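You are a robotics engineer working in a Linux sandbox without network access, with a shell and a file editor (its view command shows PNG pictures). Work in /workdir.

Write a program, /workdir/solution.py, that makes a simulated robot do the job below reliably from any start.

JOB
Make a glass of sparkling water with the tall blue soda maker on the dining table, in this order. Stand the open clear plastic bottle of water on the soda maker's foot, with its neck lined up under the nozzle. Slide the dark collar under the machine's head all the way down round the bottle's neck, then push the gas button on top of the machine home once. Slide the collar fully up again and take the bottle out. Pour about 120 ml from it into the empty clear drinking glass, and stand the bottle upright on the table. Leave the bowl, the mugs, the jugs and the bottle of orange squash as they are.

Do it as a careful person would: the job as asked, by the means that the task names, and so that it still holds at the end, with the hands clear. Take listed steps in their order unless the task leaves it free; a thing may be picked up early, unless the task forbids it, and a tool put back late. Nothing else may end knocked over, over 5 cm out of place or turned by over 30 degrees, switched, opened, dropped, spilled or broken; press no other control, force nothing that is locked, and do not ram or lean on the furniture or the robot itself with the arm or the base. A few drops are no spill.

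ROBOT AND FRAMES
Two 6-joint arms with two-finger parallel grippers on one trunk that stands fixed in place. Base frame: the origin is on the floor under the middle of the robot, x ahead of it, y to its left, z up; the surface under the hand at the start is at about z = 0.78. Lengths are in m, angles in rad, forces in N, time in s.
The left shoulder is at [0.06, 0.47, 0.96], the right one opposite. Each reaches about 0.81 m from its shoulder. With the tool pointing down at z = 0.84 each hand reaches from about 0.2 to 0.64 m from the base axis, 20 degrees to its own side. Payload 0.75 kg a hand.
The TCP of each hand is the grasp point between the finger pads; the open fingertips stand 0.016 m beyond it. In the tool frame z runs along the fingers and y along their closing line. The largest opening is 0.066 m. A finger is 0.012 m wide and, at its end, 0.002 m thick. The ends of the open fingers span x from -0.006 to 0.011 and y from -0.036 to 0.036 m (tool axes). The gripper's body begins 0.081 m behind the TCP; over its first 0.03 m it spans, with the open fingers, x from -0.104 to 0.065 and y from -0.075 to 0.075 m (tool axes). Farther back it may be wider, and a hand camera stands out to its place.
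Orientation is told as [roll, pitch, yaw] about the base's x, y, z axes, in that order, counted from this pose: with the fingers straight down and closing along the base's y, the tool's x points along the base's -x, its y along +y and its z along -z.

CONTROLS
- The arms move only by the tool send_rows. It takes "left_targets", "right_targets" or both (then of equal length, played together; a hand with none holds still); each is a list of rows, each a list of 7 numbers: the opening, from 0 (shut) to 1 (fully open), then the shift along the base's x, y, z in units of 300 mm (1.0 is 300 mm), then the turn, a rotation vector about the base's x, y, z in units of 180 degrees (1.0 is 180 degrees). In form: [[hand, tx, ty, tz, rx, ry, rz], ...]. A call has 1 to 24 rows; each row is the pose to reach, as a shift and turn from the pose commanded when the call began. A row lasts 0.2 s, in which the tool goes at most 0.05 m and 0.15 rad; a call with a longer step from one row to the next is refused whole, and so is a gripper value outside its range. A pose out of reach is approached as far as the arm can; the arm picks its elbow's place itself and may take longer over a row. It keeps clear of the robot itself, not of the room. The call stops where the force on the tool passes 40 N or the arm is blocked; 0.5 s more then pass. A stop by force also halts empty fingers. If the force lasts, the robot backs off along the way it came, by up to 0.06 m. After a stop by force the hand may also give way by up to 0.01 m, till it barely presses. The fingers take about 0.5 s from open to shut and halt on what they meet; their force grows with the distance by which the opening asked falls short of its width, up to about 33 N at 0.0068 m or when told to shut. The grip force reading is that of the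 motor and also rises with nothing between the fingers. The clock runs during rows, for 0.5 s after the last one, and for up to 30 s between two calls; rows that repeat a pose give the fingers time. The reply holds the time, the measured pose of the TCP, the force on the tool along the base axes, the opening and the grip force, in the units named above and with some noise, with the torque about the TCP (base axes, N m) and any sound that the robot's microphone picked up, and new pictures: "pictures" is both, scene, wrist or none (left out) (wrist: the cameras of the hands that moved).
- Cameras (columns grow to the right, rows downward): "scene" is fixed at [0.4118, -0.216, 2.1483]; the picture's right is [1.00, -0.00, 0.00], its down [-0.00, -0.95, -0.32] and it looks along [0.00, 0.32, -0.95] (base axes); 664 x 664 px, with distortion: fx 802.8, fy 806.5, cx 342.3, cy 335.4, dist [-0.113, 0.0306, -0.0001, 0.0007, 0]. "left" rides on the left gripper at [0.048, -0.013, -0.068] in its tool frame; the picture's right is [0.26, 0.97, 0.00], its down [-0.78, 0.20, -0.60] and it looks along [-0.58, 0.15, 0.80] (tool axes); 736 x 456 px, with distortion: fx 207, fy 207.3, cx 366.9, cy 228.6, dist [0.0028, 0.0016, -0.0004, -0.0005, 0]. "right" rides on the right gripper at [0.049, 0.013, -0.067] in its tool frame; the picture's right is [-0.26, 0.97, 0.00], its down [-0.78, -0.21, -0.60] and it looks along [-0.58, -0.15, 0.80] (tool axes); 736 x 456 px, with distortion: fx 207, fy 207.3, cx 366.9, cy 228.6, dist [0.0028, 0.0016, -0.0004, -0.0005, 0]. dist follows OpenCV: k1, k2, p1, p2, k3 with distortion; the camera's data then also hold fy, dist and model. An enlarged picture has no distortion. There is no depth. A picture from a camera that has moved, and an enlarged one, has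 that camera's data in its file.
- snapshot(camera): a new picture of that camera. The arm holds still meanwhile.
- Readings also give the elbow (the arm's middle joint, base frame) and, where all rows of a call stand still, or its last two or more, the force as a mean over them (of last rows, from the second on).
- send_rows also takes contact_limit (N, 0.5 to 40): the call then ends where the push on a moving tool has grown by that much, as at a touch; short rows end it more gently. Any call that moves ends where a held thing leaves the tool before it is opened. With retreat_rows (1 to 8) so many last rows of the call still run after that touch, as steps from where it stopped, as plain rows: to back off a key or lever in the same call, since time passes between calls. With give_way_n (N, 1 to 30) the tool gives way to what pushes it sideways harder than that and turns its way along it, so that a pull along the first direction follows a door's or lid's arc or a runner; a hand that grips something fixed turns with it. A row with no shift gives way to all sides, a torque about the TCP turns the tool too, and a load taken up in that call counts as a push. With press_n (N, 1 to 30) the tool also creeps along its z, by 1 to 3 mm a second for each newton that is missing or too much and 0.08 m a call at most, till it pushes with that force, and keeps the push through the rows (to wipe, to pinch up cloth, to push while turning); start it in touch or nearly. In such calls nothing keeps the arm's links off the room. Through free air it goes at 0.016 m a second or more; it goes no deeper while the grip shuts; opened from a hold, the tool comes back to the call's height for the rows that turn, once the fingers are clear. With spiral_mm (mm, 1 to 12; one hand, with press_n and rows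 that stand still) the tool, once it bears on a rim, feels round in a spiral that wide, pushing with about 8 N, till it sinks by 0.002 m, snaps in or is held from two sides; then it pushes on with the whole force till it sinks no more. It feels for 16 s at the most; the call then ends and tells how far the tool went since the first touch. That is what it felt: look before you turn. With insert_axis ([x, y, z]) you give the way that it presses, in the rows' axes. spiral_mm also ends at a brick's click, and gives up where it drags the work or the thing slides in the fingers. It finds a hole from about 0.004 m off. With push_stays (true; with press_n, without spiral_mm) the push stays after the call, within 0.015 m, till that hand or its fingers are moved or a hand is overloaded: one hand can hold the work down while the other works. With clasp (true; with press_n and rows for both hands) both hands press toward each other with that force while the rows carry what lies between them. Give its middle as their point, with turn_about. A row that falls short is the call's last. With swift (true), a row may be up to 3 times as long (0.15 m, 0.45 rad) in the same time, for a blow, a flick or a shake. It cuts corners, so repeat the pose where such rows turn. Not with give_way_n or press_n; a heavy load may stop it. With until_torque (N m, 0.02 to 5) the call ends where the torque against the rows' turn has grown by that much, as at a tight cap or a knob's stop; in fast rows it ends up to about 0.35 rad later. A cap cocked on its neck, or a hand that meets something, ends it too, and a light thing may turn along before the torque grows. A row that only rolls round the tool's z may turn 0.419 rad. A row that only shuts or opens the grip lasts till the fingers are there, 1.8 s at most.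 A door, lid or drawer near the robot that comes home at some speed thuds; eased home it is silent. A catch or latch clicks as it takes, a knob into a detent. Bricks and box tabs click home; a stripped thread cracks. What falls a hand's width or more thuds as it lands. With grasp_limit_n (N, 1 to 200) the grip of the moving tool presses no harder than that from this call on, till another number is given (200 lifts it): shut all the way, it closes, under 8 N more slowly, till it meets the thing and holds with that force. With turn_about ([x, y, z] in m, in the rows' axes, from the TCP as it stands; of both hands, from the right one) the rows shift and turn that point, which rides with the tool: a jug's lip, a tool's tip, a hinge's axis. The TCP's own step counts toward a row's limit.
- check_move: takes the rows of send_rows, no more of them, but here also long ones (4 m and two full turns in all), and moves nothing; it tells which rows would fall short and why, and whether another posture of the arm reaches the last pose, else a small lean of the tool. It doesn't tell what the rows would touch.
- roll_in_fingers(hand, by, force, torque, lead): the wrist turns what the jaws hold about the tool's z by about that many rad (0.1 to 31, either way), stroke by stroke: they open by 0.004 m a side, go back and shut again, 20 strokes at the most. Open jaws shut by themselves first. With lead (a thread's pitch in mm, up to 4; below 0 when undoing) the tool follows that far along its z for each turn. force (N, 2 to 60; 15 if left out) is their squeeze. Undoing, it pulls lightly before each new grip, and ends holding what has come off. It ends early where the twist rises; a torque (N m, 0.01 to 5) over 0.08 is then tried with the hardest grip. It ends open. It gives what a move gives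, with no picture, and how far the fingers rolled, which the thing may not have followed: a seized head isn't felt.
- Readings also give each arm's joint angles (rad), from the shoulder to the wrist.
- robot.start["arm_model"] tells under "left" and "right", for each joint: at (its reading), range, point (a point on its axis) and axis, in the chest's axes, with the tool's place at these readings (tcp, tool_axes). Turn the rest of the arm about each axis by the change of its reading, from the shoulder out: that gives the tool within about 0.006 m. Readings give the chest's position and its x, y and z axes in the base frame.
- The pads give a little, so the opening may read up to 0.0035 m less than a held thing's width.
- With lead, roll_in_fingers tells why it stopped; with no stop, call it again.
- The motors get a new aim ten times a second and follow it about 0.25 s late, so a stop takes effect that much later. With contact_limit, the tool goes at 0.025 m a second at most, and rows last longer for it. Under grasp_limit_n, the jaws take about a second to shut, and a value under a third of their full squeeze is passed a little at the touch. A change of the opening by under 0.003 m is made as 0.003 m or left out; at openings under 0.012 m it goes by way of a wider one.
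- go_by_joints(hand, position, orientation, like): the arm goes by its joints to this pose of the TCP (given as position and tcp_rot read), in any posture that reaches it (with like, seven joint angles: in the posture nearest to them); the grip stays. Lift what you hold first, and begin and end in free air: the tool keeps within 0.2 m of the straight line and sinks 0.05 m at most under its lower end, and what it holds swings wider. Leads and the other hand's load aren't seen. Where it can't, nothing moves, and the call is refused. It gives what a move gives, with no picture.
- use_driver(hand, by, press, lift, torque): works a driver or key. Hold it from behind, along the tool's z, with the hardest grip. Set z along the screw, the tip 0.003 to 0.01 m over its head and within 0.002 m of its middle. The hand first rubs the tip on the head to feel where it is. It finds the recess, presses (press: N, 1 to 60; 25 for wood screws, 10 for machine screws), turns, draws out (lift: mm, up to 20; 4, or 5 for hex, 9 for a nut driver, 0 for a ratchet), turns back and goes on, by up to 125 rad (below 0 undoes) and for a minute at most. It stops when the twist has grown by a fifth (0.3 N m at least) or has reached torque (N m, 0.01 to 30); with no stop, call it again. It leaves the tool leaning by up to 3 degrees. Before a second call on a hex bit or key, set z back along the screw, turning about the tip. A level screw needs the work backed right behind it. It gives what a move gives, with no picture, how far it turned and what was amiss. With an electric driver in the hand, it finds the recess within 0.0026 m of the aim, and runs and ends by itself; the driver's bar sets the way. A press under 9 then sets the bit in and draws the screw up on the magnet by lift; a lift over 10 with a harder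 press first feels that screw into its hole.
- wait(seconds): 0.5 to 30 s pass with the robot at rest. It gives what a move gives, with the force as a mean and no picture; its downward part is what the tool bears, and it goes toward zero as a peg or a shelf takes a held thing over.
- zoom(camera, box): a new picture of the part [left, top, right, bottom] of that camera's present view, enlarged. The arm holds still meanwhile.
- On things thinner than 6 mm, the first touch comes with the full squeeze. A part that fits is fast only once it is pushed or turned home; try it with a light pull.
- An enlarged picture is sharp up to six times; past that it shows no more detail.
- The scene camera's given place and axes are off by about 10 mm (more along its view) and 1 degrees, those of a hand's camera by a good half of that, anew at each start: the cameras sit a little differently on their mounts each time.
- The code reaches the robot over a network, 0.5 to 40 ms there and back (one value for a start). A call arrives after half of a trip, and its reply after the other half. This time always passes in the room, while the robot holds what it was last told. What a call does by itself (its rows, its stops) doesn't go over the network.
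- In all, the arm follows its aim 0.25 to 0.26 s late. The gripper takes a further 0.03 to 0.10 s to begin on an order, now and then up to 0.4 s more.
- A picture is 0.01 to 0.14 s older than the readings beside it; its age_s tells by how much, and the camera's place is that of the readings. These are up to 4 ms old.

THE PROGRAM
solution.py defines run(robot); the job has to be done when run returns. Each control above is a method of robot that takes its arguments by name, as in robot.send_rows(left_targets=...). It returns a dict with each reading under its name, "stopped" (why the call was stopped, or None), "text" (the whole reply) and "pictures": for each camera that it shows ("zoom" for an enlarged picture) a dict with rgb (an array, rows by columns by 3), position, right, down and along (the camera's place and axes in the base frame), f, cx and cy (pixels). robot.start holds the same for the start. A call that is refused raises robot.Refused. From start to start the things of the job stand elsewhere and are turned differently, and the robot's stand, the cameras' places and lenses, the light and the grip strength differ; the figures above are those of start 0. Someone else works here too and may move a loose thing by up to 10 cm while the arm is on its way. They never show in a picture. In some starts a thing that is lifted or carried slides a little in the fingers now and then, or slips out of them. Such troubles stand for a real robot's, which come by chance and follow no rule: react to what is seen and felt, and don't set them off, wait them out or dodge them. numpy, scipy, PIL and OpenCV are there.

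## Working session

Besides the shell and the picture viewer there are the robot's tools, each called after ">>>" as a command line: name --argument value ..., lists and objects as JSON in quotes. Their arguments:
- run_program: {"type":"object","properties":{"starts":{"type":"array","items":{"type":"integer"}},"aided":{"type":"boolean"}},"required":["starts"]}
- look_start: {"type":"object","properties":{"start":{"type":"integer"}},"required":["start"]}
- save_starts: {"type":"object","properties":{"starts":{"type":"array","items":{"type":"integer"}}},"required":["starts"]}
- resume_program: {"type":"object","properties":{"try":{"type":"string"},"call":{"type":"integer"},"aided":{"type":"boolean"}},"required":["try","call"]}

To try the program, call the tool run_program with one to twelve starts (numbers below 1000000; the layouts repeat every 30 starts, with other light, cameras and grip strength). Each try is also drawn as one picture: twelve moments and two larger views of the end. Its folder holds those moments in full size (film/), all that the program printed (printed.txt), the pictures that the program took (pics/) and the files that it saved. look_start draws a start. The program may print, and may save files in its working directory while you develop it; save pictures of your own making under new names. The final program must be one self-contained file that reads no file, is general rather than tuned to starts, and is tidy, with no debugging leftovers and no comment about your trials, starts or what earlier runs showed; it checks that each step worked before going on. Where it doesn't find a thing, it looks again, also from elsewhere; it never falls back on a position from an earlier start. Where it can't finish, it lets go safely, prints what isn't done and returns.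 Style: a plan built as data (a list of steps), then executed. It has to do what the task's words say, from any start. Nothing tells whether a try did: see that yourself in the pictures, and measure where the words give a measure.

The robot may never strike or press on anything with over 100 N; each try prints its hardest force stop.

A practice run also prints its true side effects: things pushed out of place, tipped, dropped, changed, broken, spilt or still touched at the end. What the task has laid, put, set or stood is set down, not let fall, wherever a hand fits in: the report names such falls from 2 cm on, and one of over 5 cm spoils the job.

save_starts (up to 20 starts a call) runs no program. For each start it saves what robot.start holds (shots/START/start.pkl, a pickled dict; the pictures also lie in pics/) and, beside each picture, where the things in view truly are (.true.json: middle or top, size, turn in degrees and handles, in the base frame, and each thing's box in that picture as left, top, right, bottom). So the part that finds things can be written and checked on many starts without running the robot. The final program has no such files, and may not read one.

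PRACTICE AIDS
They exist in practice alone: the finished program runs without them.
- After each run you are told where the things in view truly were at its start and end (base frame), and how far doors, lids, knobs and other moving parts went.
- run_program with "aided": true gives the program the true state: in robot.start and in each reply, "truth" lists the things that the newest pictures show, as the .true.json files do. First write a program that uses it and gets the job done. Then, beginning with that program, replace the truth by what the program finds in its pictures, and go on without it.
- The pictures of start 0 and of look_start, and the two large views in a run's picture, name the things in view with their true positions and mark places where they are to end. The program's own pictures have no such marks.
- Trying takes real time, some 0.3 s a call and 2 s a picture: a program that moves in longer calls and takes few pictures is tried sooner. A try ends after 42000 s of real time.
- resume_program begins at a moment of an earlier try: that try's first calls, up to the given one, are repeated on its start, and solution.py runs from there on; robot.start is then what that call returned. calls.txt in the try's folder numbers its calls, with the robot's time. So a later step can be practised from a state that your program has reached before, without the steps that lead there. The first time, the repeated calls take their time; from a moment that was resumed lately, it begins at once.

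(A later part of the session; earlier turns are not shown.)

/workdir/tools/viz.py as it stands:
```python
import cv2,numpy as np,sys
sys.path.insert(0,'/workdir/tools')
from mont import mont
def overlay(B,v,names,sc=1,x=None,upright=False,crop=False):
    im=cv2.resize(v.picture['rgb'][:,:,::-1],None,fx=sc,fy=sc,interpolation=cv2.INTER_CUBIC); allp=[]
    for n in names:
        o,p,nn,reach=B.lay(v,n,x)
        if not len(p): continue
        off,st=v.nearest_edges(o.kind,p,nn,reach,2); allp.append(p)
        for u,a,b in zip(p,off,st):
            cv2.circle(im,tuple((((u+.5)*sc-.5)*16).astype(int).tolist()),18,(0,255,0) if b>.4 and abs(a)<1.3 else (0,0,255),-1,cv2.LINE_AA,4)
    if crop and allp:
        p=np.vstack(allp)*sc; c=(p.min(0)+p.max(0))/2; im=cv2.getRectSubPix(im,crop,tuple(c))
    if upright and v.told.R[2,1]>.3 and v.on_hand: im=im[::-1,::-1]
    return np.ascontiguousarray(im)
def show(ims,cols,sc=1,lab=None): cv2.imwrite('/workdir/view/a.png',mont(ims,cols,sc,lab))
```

```bash
cd /workdir; cat lg.sh; ls; ls tries 2>/dev/null | tail -20; ./lg.sh 022_start7 170 | grep -n "drive_tab\|slide_collar\|collar" | cut -c1-190 | head -120
```

```text
#!/bin/sh
grep -v '^$' /workdir/runs/$1/printed.txt | sed "s/; glass true[^;]*//; s/ bottle true/ B/; s/ op 0.0/ o/" | cut -c1-${2:-170}
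__pycache__
build.sh
lg.sh
parts
parts_017
pics
runs
shots
solution.py
start0
tools
view
1:   3 locate ('bottle',) -> 1.0 [0.97, 0.78, 0.52, 0.54, 0.53] base [-200.6, -298.6, 0.3] B [-200.0, -297.0, 114.0] tilt 0 err [-0.6, -1.5, 0.3]; collar 0.0006/-0.0000
2:   5 locate ('glass',) -> 0.0 [0.45, 0.46, 0.53] B [-200.0, -297.0, 114.0] tilt 0 err [-0.6, -1.5, 0.3]; collar 0.0006/-0.0000
3:   6 locate ('glass',) -> 0.0 [0.55, 0.55, 0.29] B [-200.0, -297.0, 114.0] tilt 0 err [-0.6, -1.5, 0.3]; collar 0.0006/-0.0000
4:   7 locate ('glass',) -> 0.0 [0.26, 0.12, 0.19] B [-200.0, -297.0, 114.0] tilt 0 err [-0.6, -1.5, 0.3]; collar 0.0006/-0.0000
7:   11 locate ('glass',) -> 0.0 [0.39, 0.43, 0.33] B [-200.0, -297.0, 114.0] tilt 0 err [-0.6, -1.5, 0.3]; collar 0.0006/-0.0000
8:   12 locate ('glass',) -> 0.0 [0.39, 0.53, 0.28] B [-200.0, -297.0, 114.0] tilt 0 err [-0.6, -1.5, 0.3]; collar 0.0006/-0.0000
9:   13 locate ('glass',) -> 0.0 [0.28, 0.16, 0.23] B [-200.0, -297.0, 114.0] tilt 0 err [-0.6, -1.5, 0.3]; collar 0.0006/-0.0000
10:   15 locate ('glass',) -> 0.0 [0.99, 0.42, 0.49, 0.39] B [-200.0, -297.0, 114.0] tilt 0 err [-2.8, 0.5, 0.3]; collar 0.0006/-0.0000
11:   16 locate ('glass',) -> 0.0 [0.49, 0.35, 0.3] B [-200.0, -297.0, 114.0] tilt 0 err [-2.8, 0.5, 0.3]; collar 0.0006/-0.0000
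12:   17 locate ('glass',) -> 0.0 [0.45, 0.47, 0.39] B [-200.0, -297.0, 114.0] tilt 0 err [-2.8, 0.5, 0.3]; collar 0.0006/-0.0000
15:   21 locate ('glass',) -> 0.0 [0.42, 0.42, 0.44] B [-200.0, -297.0, 114.0] tilt 0 err [-2.8, 0.5, 0.3]; collar 0.0006/-0.0000
16:   22 locate ('glass',) -> 0.0 [0.38, 0.39, 0.33] B [-200.0, -297.0, 114.0] tilt 0 err [-2.8, 0.5, 0.3]; collar 0.0006/-0.0000
17:   23 locate ('glass',) -> 0.0 [0.27, 0.13, 0.24] B [-200.0, -297.0, 114.0] tilt 0 err [-2.8, 0.5, 0.3]; collar 0.0006/-0.0000
18:   25 locate ('glass',) -> 0.0 [0.99, 0.51, 0.48, 0.51] B [-200.0, -297.0, 114.0] tilt 0 err [-5.3, 3.3, 0.4]; collar 0.0006/-0.0000
19:   26 locate ('glass',) -> 0.0 [0.42, 0.4, 0.24] B [-200.0, -297.0, 114.0] tilt 0 err [-5.3, 3.3, 0.4]; collar 0.0006/-0.0000
20:   27 locate ('glass',) -> 0.0 [0.38, 0.34, 0.39] B [-200.0, -297.0, 114.0] tilt 0 err [-5.3, 3.3, 0.4]; collar 0.0006/-0.0000
23:   31 locate ('glass',) -> 0.0 [0.65, 0.66, 0.66] B [-200.0, -297.0, 114.0] tilt 0 err [-5.3, 3.3, 0.4]; collar 0.0006/-0.0000
24:   32 locate ('glass',) -> 0.0 [0.34, 0.41, 0.48] B [-200.0, -297.0, 114.0] tilt 0 err [-5.3, 3.3, 0.4]; collar 0.0006/-0.0000
25:   33 locate ('glass',) -> 0.0 [0.42, 0.39, 0.41] B [-200.0, -297.0, 114.0] tilt 0 err [-5.3, 3.3, 0.4]; collar 0.0006/-0.0000
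26:   35 locate ('glass',) -> 0.0 [0.8, 0.53, 0.4, 0.39] B [-200.0, -297.0, 114.0] tilt 0 err [-7.9, 4.9, 0.3]; collar 0.0006/-0.0000
27:   36 locate ('glass',) -> 0.0 [0.36, 0.29, 0.27] B [-200.0, -297.0, 114.0] tilt 0 err [-7.9, 4.9, 0.3]; collar 0.0006/-0.0000
28:   37 locate ('glass',) -> 0.0 [0.52, 0.4, 0.42] B [-200.0, -297.0, 114.0] tilt 0 err [-7.9, 4.9, 0.3]; collar 0.0006/-0.0000
30:   39 locate ('bottle',) -> 1.0 [0.99, 0.77, 0.55, 0.56, 0.55] base [-200.8, -298.7, 0.3] B [-200.0, -297.0, 114.0] tilt 0 err [-0.7, -1.6, 0.3]; collar 0.0006/-0.0000
31:   41 locate ('glass',) -> 0.0 [0.29, 0.4, 0.39] B [-200.0, -297.0, 114.0] tilt 0 err [-0.7, -1.6, 0.3]; collar 0.0006/-0.0000
32:   42 locate ('glass',) -> 0.0 [0.45, 0.34, 0.49] B [-200.0, -297.0, 114.0] tilt 0 err [-0.7, -1.6, 0.3]; collar 0.0006/-0.0000
33:   43 locate ('glass',) -> 0.0 [0.25, 0.16, 0.2] B [-200.0, -297.0, 114.0] tilt 0 err [-0.7, -1.6, 0.3]; collar 0.0006/-0.0000
36:   47 locate ('glass',) -> 0.0 [0.36, 0.29, 0.48] B [-200.0, -297.0, 114.0] tilt 0 err [-0.7, -1.6, 0.3]; collar 0.0006/-0.0000
37:   48 locate ('glass',) -> 0.0 [0.41, 0.46, 0.41] B [-200.0, -297.0, 114.0] tilt 0 err [-0.7, -1.6, 0.3]; collar 0.0006/-0.0000
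38:   49 locate ('glass',) -> 1.0 [0.85, 0.3, 0.87] B [-200.0, -297.0, 114.0] tilt 0 err [-0.8, -1.7, 0.3]; collar 0.0006/-0.0000
40:   51 look () -> 1.0 [0.87] B [-200.0, -297.0, 114.0] tilt 0 err [1.1, -2.4, 0.3]; collar 0.0006/-0.0000
42:   52 locate ('bottle',) -> 1.0 [0.55, 0.47, 0.56] base [-198.5, -299.8, 0.4] B [-200.0, -297.0, 114.0] tilt 0 err [1.5, -2.6, 0.4]; collar 0.0006/-0.0000
47:   57 locate ('bottle',) -> 1.0 [0.56, 0.56, 0.56] base [-198.3, -299.8, 0.4] B [-200.0, -297.0, 114.0] tilt 0 err [1.7, -2.6, 0.4]; collar 0.0006/-0.0000
48:   58 look ('bottle',) -> 1.0 [0.8, 0.66] base [-198.6, -299.2, 0.4] B [-200.0, -297.0, 114.0] tilt 0 err [1.5, -2.1, 0.4]; collar 0.0006/-0.0000
51:   61 locate ('bottle',) -> 1.0 [0.55, 0.57, 0.57] base [-198.3, -299.4, 0.5] B [-200.0, -297.0, 114.0] tilt 0 err [1.7, -2.2, 0.5]; collar 0.0006/-0.0000
52:   62 look ('bottle',) -> 1.0 [0.05, 0.75] base [-198.2, -299.3, 0.5] B [-200.0, -297.0, 114.0] tilt 0 err [1.8, -2.1, 0.5]; collar 0.0006/-0.0000
56:   66 look ('bottle',) -> 1.0 [0.0, 0.64] base [-198.3, -299.3, 0.5] B [-200.0, -297.0, 114.0] tilt 0 err [1.8, -2.1, 0.5]; collar 0.0006/-0.0000
61:   71 locate ('glass',) -> 1.0 [0.83, 0.83, 0.83] held [-0.6, -0.1, -0.0] [0.4, -0.0] lean [0.7, -0.3] B [-200.0, -296.0, 132.0] tilt 0 err [0.7, -1.2, 0.8]; collar 0.000
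68:   78 look () -> 1.0 [0.97] held [-0.6, -0.1, -0.6] [0.1, 0.3] lean [1.0, 0.1] B [-140.0, -79.0, 137.0] tilt 1 err [0.8, -1.8, 0.6]; collar 0.0006/-0.0000
97:   107 look ('bottle',) -> 1.0 [0.68, 0.67] base [-0.2, 0.2, 15.4] B [0.0, 1.0, 130.0] tilt 0 err [-0.2, -0.6, -0.6]; collar 0.0007/-0.0000
100:109 t102 move<go<slide_collar [-149.1, 50.5, 341.7] F[2, 0, -12] pitch -0.7 roll 87.5 o659
101:110 t103 move<go<slide_collar [-149.4, 49.4, 344.0] F[2, 1, -12] pitch -0.7 roll 90.2 o659
102:   111 look ('bottle',) -> 1.0 [0.8, 0.57] base [-0.5, 0.6, 15.3] B [0.0, 1.0, 130.0] tilt 0 err [-0.5, -0.2, -0.7]; collar 0.0007/-0.0000
103:112 t104 move<go<reach_tab<slide_collar [-147.7, 49.9, 337.8] F[-11, 4, -4] pitch 0.6 roll 90.3 o659
104:113 t106 set_grip<reach_tab<slide_collar [-146.7, 50.4, 337.0] F[-6, 5, -1] pitch 0.8 roll 90.2 o359
105:   114 look ('collar',) -> 1.0 [0.81, 0.68] B [0.0, 1.0, 130.0] tilt 0 err [-0.3, -0.1, -0.7]; collar 0.0007/-0.0000
106:115 t108 move<settle<reach_tab<slide_collar [-96.5, 21.3, 340.8] F[-9, 8, -3] pitch 0.2 roll 90.4 o359
107:   116 look ('collar',) -> 1.0 [0.84, 0.8] B [0.0, 1.0, 130.0] tilt 0 err [-0.2, -0.1, -0.7]; collar 0.0007/-0.0001
108:117 t109 move<glide<reach_tab<slide_collar [-84.5, 15.0, 340.7] F[-10, 8, -1] pitch 0.1 roll 90.2 o359
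109:118 t110 move<glide<reach_tab<slide_collar [-74.0, 6.8, 341.2] F[-13, 6, -3] pitch -0.2 roll 90.2 o359
110:119 t111 move<glide<reach_tab<slide_collar [-61.3, -0.6, 342.2] F[-17, 11, -4] pitch -0.0 roll 89.4 o359
111:120 t112 move<settle<reach_tab<slide_collar [-62.0, -0.5, 341.5] F[14, -10, 0] pitch 0.1 roll 89.8 o359
112:121 t114 set_grip<slide_collar [-62.8, -0.2, 340.5] F[14, -8, 0] pitch -0.0 roll 89.9 o065
113:122 t115 move<push<drive_tab<slide_collar [-62.7, -0.1, 340.4] F[0, -1, 6] pitch -0.0 roll 90.0 o065
114:123 t116 push<drive_tab<slide_collar [-62.8, 0.0, 340.1] F[10, -5, 13] pitch -1.4 roll 90.3 o065
115:124 t118 push<drive_tab<slide_collar [-63.0, 0.3, 337.8] F[13, -5, 17] pitch -2.4 roll 90.2 o065
116:125 t119 push<drive_tab<slide_collar [-63.1, 0.1, 328.4] F[14, -7, 16] pitch -2.5 roll 90.2 o065
117:126 t120 push<drive_tab<slide_collar [-63.2, 0.1, 318.3] F[14, -6, 18] pitch -2.5 roll 90.2 o065
118:127 t121 push<drive_tab<slide_collar [-63.0, -0.0, 309.0] F[13, -5, 16] pitch -2.5 roll 90.1 o065
119:128 t122 push<drive_tab<slide_collar [-63.1, -0.1, 299.3] F[11, -7, 16] pitch -2.5 roll 90.3 o065
120:129 t123 push<drive_tab<slide_collar [-62.8, 0.1, 289.7] F[5, -4, 16] pitch -2.6 roll 90.2 o065
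121:130 t124 push<drive_tab<slide_collar [-63.1, 0.2, 279.6] F[3, -2, 17] pitch -2.6 roll 90.2 o065
122:131 t126 push<drive_tab<slide_collar [-63.2, 0.1, 269.8] F[4, -2, 16] pitch -2.6 roll 90.1 o065
123:132 t127 push<drive_tab<slide_collar [-63.0, -0.0, 259.9] F[-4, 4, 18] pitch -2.6 roll 90.1 o065
124:133 t128 push<drive_tab<slide_collar [-63.1, -0.2, 255.9] F[-6, 5, 17] pitch -2.6 roll 90.0 o065
125:134 t128 push<drive_tab<slide_collar [-63.3, -0.2, 249.7] F[-7, 4, 16] pitch -2.6 roll 90.0 o065
126:135 t129 push<drive_tab<slide_collar [-63.2, -0.1, 244.7] F[-6, 2, 16] pitch -2.9 roll 90.2 o065
127:136 t130 push<drive_tab<slide_collar [-63.3, -0.1, 244.5] F[-2, 0, 19] pitch -3.6 roll 90.2 o067
128:137 t131 push<drive_tab<slide_collar [-63.2, -0.1, 244.4] F[-7, 3, 22] pitch -4.2 roll 90.2 o067
129:138 t133 set_grip<slide_collar [-63.4, -0.2, 244.6] F[-4, 0, 1] pitch -4.0 roll 90.3 o067
130:139 t134 set_grip<slide_collar [-63.5, -0.2, 244.4] F[0, -2, 2] pitch -4.0 roll 90.3 o367
131:140 t136 move<slide_collar [-112.7, 30.9, 243.8] F[10, -8, -8] pitch 0.3 roll 89.7 o367
132:   141 look ('collar',) -> 1.0 [0.65, 0.86] B [0.0, 1.0, 130.0] tilt 0 err [0.4, -0.5, -0.7]; collar 0.095/0.0938
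133:142 t138 move<slide_collar [-156.8, 55.2, 247.5] F[11, -7, -5] pitch -0.0 roll 89.4 o367
134:Done: slide the collar down.
139:   147 look () -> 1.0 [0.83] B [0.0, 1.0, 130.0] tilt 0 err [0.3, -0.4, -0.7]; collar 0.095/0.0937
141:   149 look () -> 1.0 [1.0] B [0.0, 1.0, 130.0] tilt 0 err [0.1, -0.3, -0.7]; collar 0.095/0.0936
158:165 t172 move<go<reach_tab<slide_collar [-150.8, 53.4, 246.2] F[-11, 5, 2] pitch 11.8 roll 86.6 o
159:166 t173 move<go<reach_tab<slide_collar [-148.0, 51.1, 244.6] F[-9, 4, 1] pitch 11.9 roll 88.7 o
160:167 t174 set_grip<reach_tab<slide_collar [-147.5, 51.0, 244.4] F[-7, 5, 2] pitch 11.9 roll 89.2 o359
161:   168 look ('collar',) -> 1.0 [0.75, 0.79] B [0.0, 1.0, 130.0] tilt 0 err [0.1, -0.3, -0.7]; collar 0.095/0.0938
162:169 t176 move<settle<reach_tab<slide_collar [-96.8, 20.9, 247.6] F[-10, 8, -1] pitch 11.6 roll 90.9 o359
163:170 t177 move<settle<reach_tab<slide_collar [-95.8, 19.4, 246.8] F[-9, 7, -2] pitch 12.2 roll 90.3 o359
164:   171 look ('collar',) -> 1.0 [0.62, 0.71] B [0.0, 1.0, 130.0] tilt 0 err [0.1, -0.3, -0.7]; collar 0.095/0.0940
165:172 t179 move<glide<reach_tab<slide_collar [-84.4, 13.7, 247.4] F[-11, 6, 0] pitch 11.9 roll 90.0 o359
166:173 t180 move<glide<reach_tab<slide_collar [-72.3, 6.4, 247.4] F[-11, 8, 0] pitch 11.9 roll 89.9 o359
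167:174 t180 move<glide<reach_tab<slide_collar [-62.6, -0.9, 247.5] F[-12, 7, 0] pitch 11.7 roll 90.4 o359
168:175 t182 set_grip<slide_collar [-61.7, -1.9, 250.4] F[-6, 4, 3] pitch 11.6 roll 89.8 o089
169:176 t183 move<push<drive_tab<slide_collar [-61.8, -2.0, 250.6] F[-2, 3, -13] pitch 11.6 roll 89.4 o086
170:177 t184 push<drive_tab<slide_collar [-61.6, -2.1, 250.8] F[-2, 1, -17] pitch 12.8 roll 88.9 o092
171:178 t186 push<drive_tab<slide_collar [-59.6, -2.0, 260.2] F[12, -5, -10] pitch 10.2 roll 89.1 o081
172:179 t187 push<drive_tab<slide_collar [-59.3, -2.4, 269.8] F[11, -5, -9] pitch 7.0 roll 89.6 o07
173:180 t189 push<drive_tab<slide_collar [-59.0, -2.7, 279.4] F[11, -5, -10] pitch 3.8 roll 89.5 o065
174:181 t190 push<drive_tab<slide_collar [-59.2, -2.5, 289.1] F[9, -5, -9] pitch 1.0 roll 89.4 o065
175:182 t191 push<drive_tab<slide_collar [-59.7, -2.6, 296.9] F[6, -4, -9] pitch -1.4 roll 89.5 o065
176:183 t193 push<drive_tab<slide_collar [-60.0, -2.8, 304.2] F[0, 0, -12] pitch -3.5 roll 89.5 o067
177:184 t194 push<drive_tab<slide_collar [-60.6, -2.8, 312.3] F[-5, 1, -12] pitch -5.7 roll 89.5 o073
178:185 t195 push<drive_tab<slide_collar [-61.4, -3.1, 319.9] F[-11, 5, -14] pitch -7.9 roll 89.7 o078
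179:186 t196 push<drive_tab<slide_collar [-60.3, -2.9, 327.0] F[-9, 4, -16] pitch -9.3 roll 89.9 o084
180:187 t198 push<drive_tab<slide_collar [-60.6, -3.1, 333.5] F[-10, 6, -14] pitch -10.7 roll 90.1 o089
181:188 t198 push<drive_tab<slide_collar [-60.2, -3.0, 339.4] F[-10, 6, -14] pitch -11.9 roll 90.2 o095
182:189 t199 push<drive_tab<slide_collar [-60.1, -2.9, 344.1] F[-10, 6, -14] pitch -13.0 roll 90.2 o1
183:190 t200 push<drive_tab<slide_collar [-59.4, -1.7, 344.7] F[-8, 6, -15] pitch -13.2 roll 89.8 o1
184:191 t201 push<drive_tab<slide_collar [-58.0, 0.5, 346.6] F[-12, 11, -18] pitch -13.8 roll 89.3 o103
185:192 t202 push<drive_tab<slide_collar [-57.5, 0.4, 352.2] F[-15, 12, -16] pitch -15.0 roll 89.3 o119
186:193 t203 push<drive_tab<slide_collar [-57.2, 0.5, 355.3] F[-13, 12, -17] pitch -15.7 roll 89.2 o124
187:194 t204 push<drive_tab<slide_collar [-57.7, -0.0, 359.5] F[-14, 11, -17] pitch -16.6 roll 89.2 o132
188:195 t205 set_grip<slide_collar [-57.4, 0.1, 359.1] F[2, 0, -5] pitch -16.6 roll 89.4 o132
189:196 t207 set_grip<slide_collar [-59.1, -1.6, 359.9] F[0, -2, -4] pitch -16.8 roll 89.2 o362
190:197 t209 move<slide_collar [-114.5, 29.5, 340.6] F[11, -8, -3] pitch -0.1 roll 89.8 o362
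191:   198 look ('collar',) -> 1.0 [0.61, 0.55] B [0.0, 1.0, 130.0] tilt 0 err [2.6, -1.5, -0.7]; collar 0.0/0.0061
192:Trying to slide the collar up: the collar is not at its stop.
197:   203 look () -> 1.0 [0.84] B [0.0, 1.0, 130.0] tilt 0 err [2.2, -1.3, -0.6]; collar 0.0/0.0059
198:204 t220 move<go<reach_tab<slide_collar [-150.0, 51.3, 331.8] F[-9, 8, 0] pitch 1.0 roll 88.4 o659
199:205 t221 move<go<reach_tab<slide_collar [-147.2, 50.1, 331.3] F[-9, 8, -1] pitch 1.1 roll 90.8 o659
200:206 t223 set_grip<reach_tab<slide_collar [-148.1, 48.3, 331.8] F[-10, 3, -1] pitch 0.9 roll 90.9 o359
201:   207 look ('collar',) -> 1.0 [0.71, 0.52] B [0.0, 1.0, 130.0] tilt 0 err [2.4, -1.4, -0.7]; collar 0.0/0.0045
202:208 t225 move<settle<reach_tab<slide_collar [-98.1, 19.3, 337.8] F[-11, 5, -3] pitch 0.6 roll 89.7 o359
203:   209 look ('collar',) -> 1.0 [0.76, 0.54] B [0.0, 1.0, 130.0] tilt 0 err [2.3, -1.4, -0.7]; collar 0.0/0.0037
204:210 t226 move<glide<reach_tab<slide_collar [-86.7, 14.6, 337.2] F[-10, 7, -3] pitch 0.8 roll 89.9 o359
205:211 t227 move<glide<reach_tab<slide_collar [-74.9, 8.1, 337.7] F[-10, 9, -3] pitch 0.7 roll 89.8 o359
```

```bash
cd /workdir; cat tools/rp.py; cat tools/t_gs.py; python3 tools/rp.py 022_start7 2 1 377 381
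```

```text
"offline access to a run's logged views"
import sys,json,pickle,time,glob
sys.path.insert(0,'/workdir/tools')
exec(open('/workdir/parts/a_geom.py').read()+open('/workdir/parts/b_vision.py').read())
from viz import *
np.set_printoptions(linewidth=200,suppress=True)
def mm(v): return np.round(np.asarray(v)*1000,1).tolist()
def dg(v): return np.round(np.degrees(v),1).tolist()
class Run:
    def __init__(s,name):
        s.dir=sorted(glob.glob(f'/workdir/runs/{name}*'))[0]; L=pickle.load(open(s.dir+'/log.pkl','rb')); s.log=L['log']; s.start=L['start']; s.K=Linkage(s.start)
        s.views=[l for l in s.log if l['k']=='view']
    def get(s,l):
        if isinstance(l,int): l=[v for v in s.views if v['n']==l][0]
        p,rd=l['view']; p=dict(p); p['rgb']=cv2.imdecode(p['rgb'],1)
        on=l.get('on_hand',rd is not None); rd=rd or s.views[0]['view'][1]; v=View(p,Reading(Pose(*rd[0]),rd[1],Pose(*rd[2]),rd[3]),on)
        B=Belief(s.K); st=l['state']; B.x=st['x'].copy(); B.P=st['P'].copy(); B.home={k:Pose(*a) for k,a in st['home'].items()}; B.parent=dict(st['parent'])
        return v,B,l
def picture(f):
    p=json.load(open(f.replace('.png','.json'))); p['rgb']=cv2.imread(f)[:,:,::-1].copy(); return p
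def start_of(s):
    r=pickle.load(open(f'/workdir/shots/{s}/start.pkl','rb')); T={t['name']:t for t in json.load(open(f'/workdir/shots/{s}/pics/000_scene.true.json'))['things']}
    K=Linkage(r); tool=tool_reading(r); q=K.joints(r); rd=Reading(tool,q,K.forward(q)[0].inverse()@tool,r['left_opening']); return r,T,K,rd
if __name__=='__main__':
    R=Run(sys.argv[1]); ims=[];lab=[]; sc=float(sys.argv[3])
    for n in sys.argv[4:]:
        v,B,l=R.get(int(n)); names=[t for t in l['tag'] if t in B.home]
        sh=[round(float(B.observe(v,t,.3)),2) for t in names]
        ims.append(overlay(B,v,names,sc,upright=True)); lab.append(f'{n} {sh}')
    show(ims,int(sys.argv[2]),1,lab)
import sys; sys.path.insert(0,'/workdir/tools')
from rp import *
def sight(B,v,span):
    p=B.pose('glass').p
    f=[e for dz in np.arange(-span,span+1e-6,.002) for e in B.sweep(v,'glass',p[:2]-span,p[:2]+span,p[2]-TABLE+dz,.001,1.5)]
    f.sort(key=lambda e:-e[0]); other=[e[0] for e in f if abs(e[1].p[2]-f[0][1].p[2])>.005]
    B.put('glass',f[0][1],[.002]*3+[1e-3]*3)
    return f[0][0],other[0] if other else 0
def wall(B,v):
    rel=B.relative(v,'glass'); eye=rel.inverse().p
    hs=np.arange(-.005,.096,.0005); an=heading_of(eye)+np.pi+deg(np.arange(-90,91,2.))
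    r=np.interp(hs,[0,.095],[.0263,.0328]); pts=np.stack([r[:,None]*np.cos(an),r[:,None]*np.sin(an),hs[:,None]+0*an],-1)
    im=v.colours(v.project(rel.place(pts)))[::-1,:,::-1].clip(0,255).astype(np.uint8).copy()
    im=cv2.resize(im,None,fx=2,fy=2)
    for h in np.arange(0,.1,.01): y=int((hs[-1]-h)/.0005*2); cv2.line(im,(0,y),(6,y),(0,0,255))
    return im
if __name__=='__main__':
  ims=[];lab=[];ws=[]
  for a in sys.argv[2:]:
    run,ns=a.split(':'); R=Run(run); B=None
    for i,n in enumerate(ns.split(',')):
        v,B0,l=R.get(int(n)); B=B or B0; t=time.time()
        B.loosen('joints',.004); sup=sight(B,v,.018 if i==0 else .006) if i<2 else (0,0)
        s=B.observe(v,'glass',0.4); rel=B.relative(v,'glass')
        print(run,n,np.round(sup,2),round(s,2),'eye',mm(rel.inverse().p),'glass',mm(B.pose('glass').p),f'{time.time()-t:.1f}s')
        sc=1.7*207/v.picture['f']; im=overlay(B,v,['glass'],sc); c=v.project(rel.place([0,0,.06])); c[0]=np.clip(c[0],0,v.size[0]-230/sc)
        ims.append(np.hstack([cv2.getRectSubPix(im,(460,404),tuple(c*sc)),wall(B,v)])); lab.append(f'{run} {n} {s:.2f}')
  show(ims,int(sys.argv[1]),1,lab)
```

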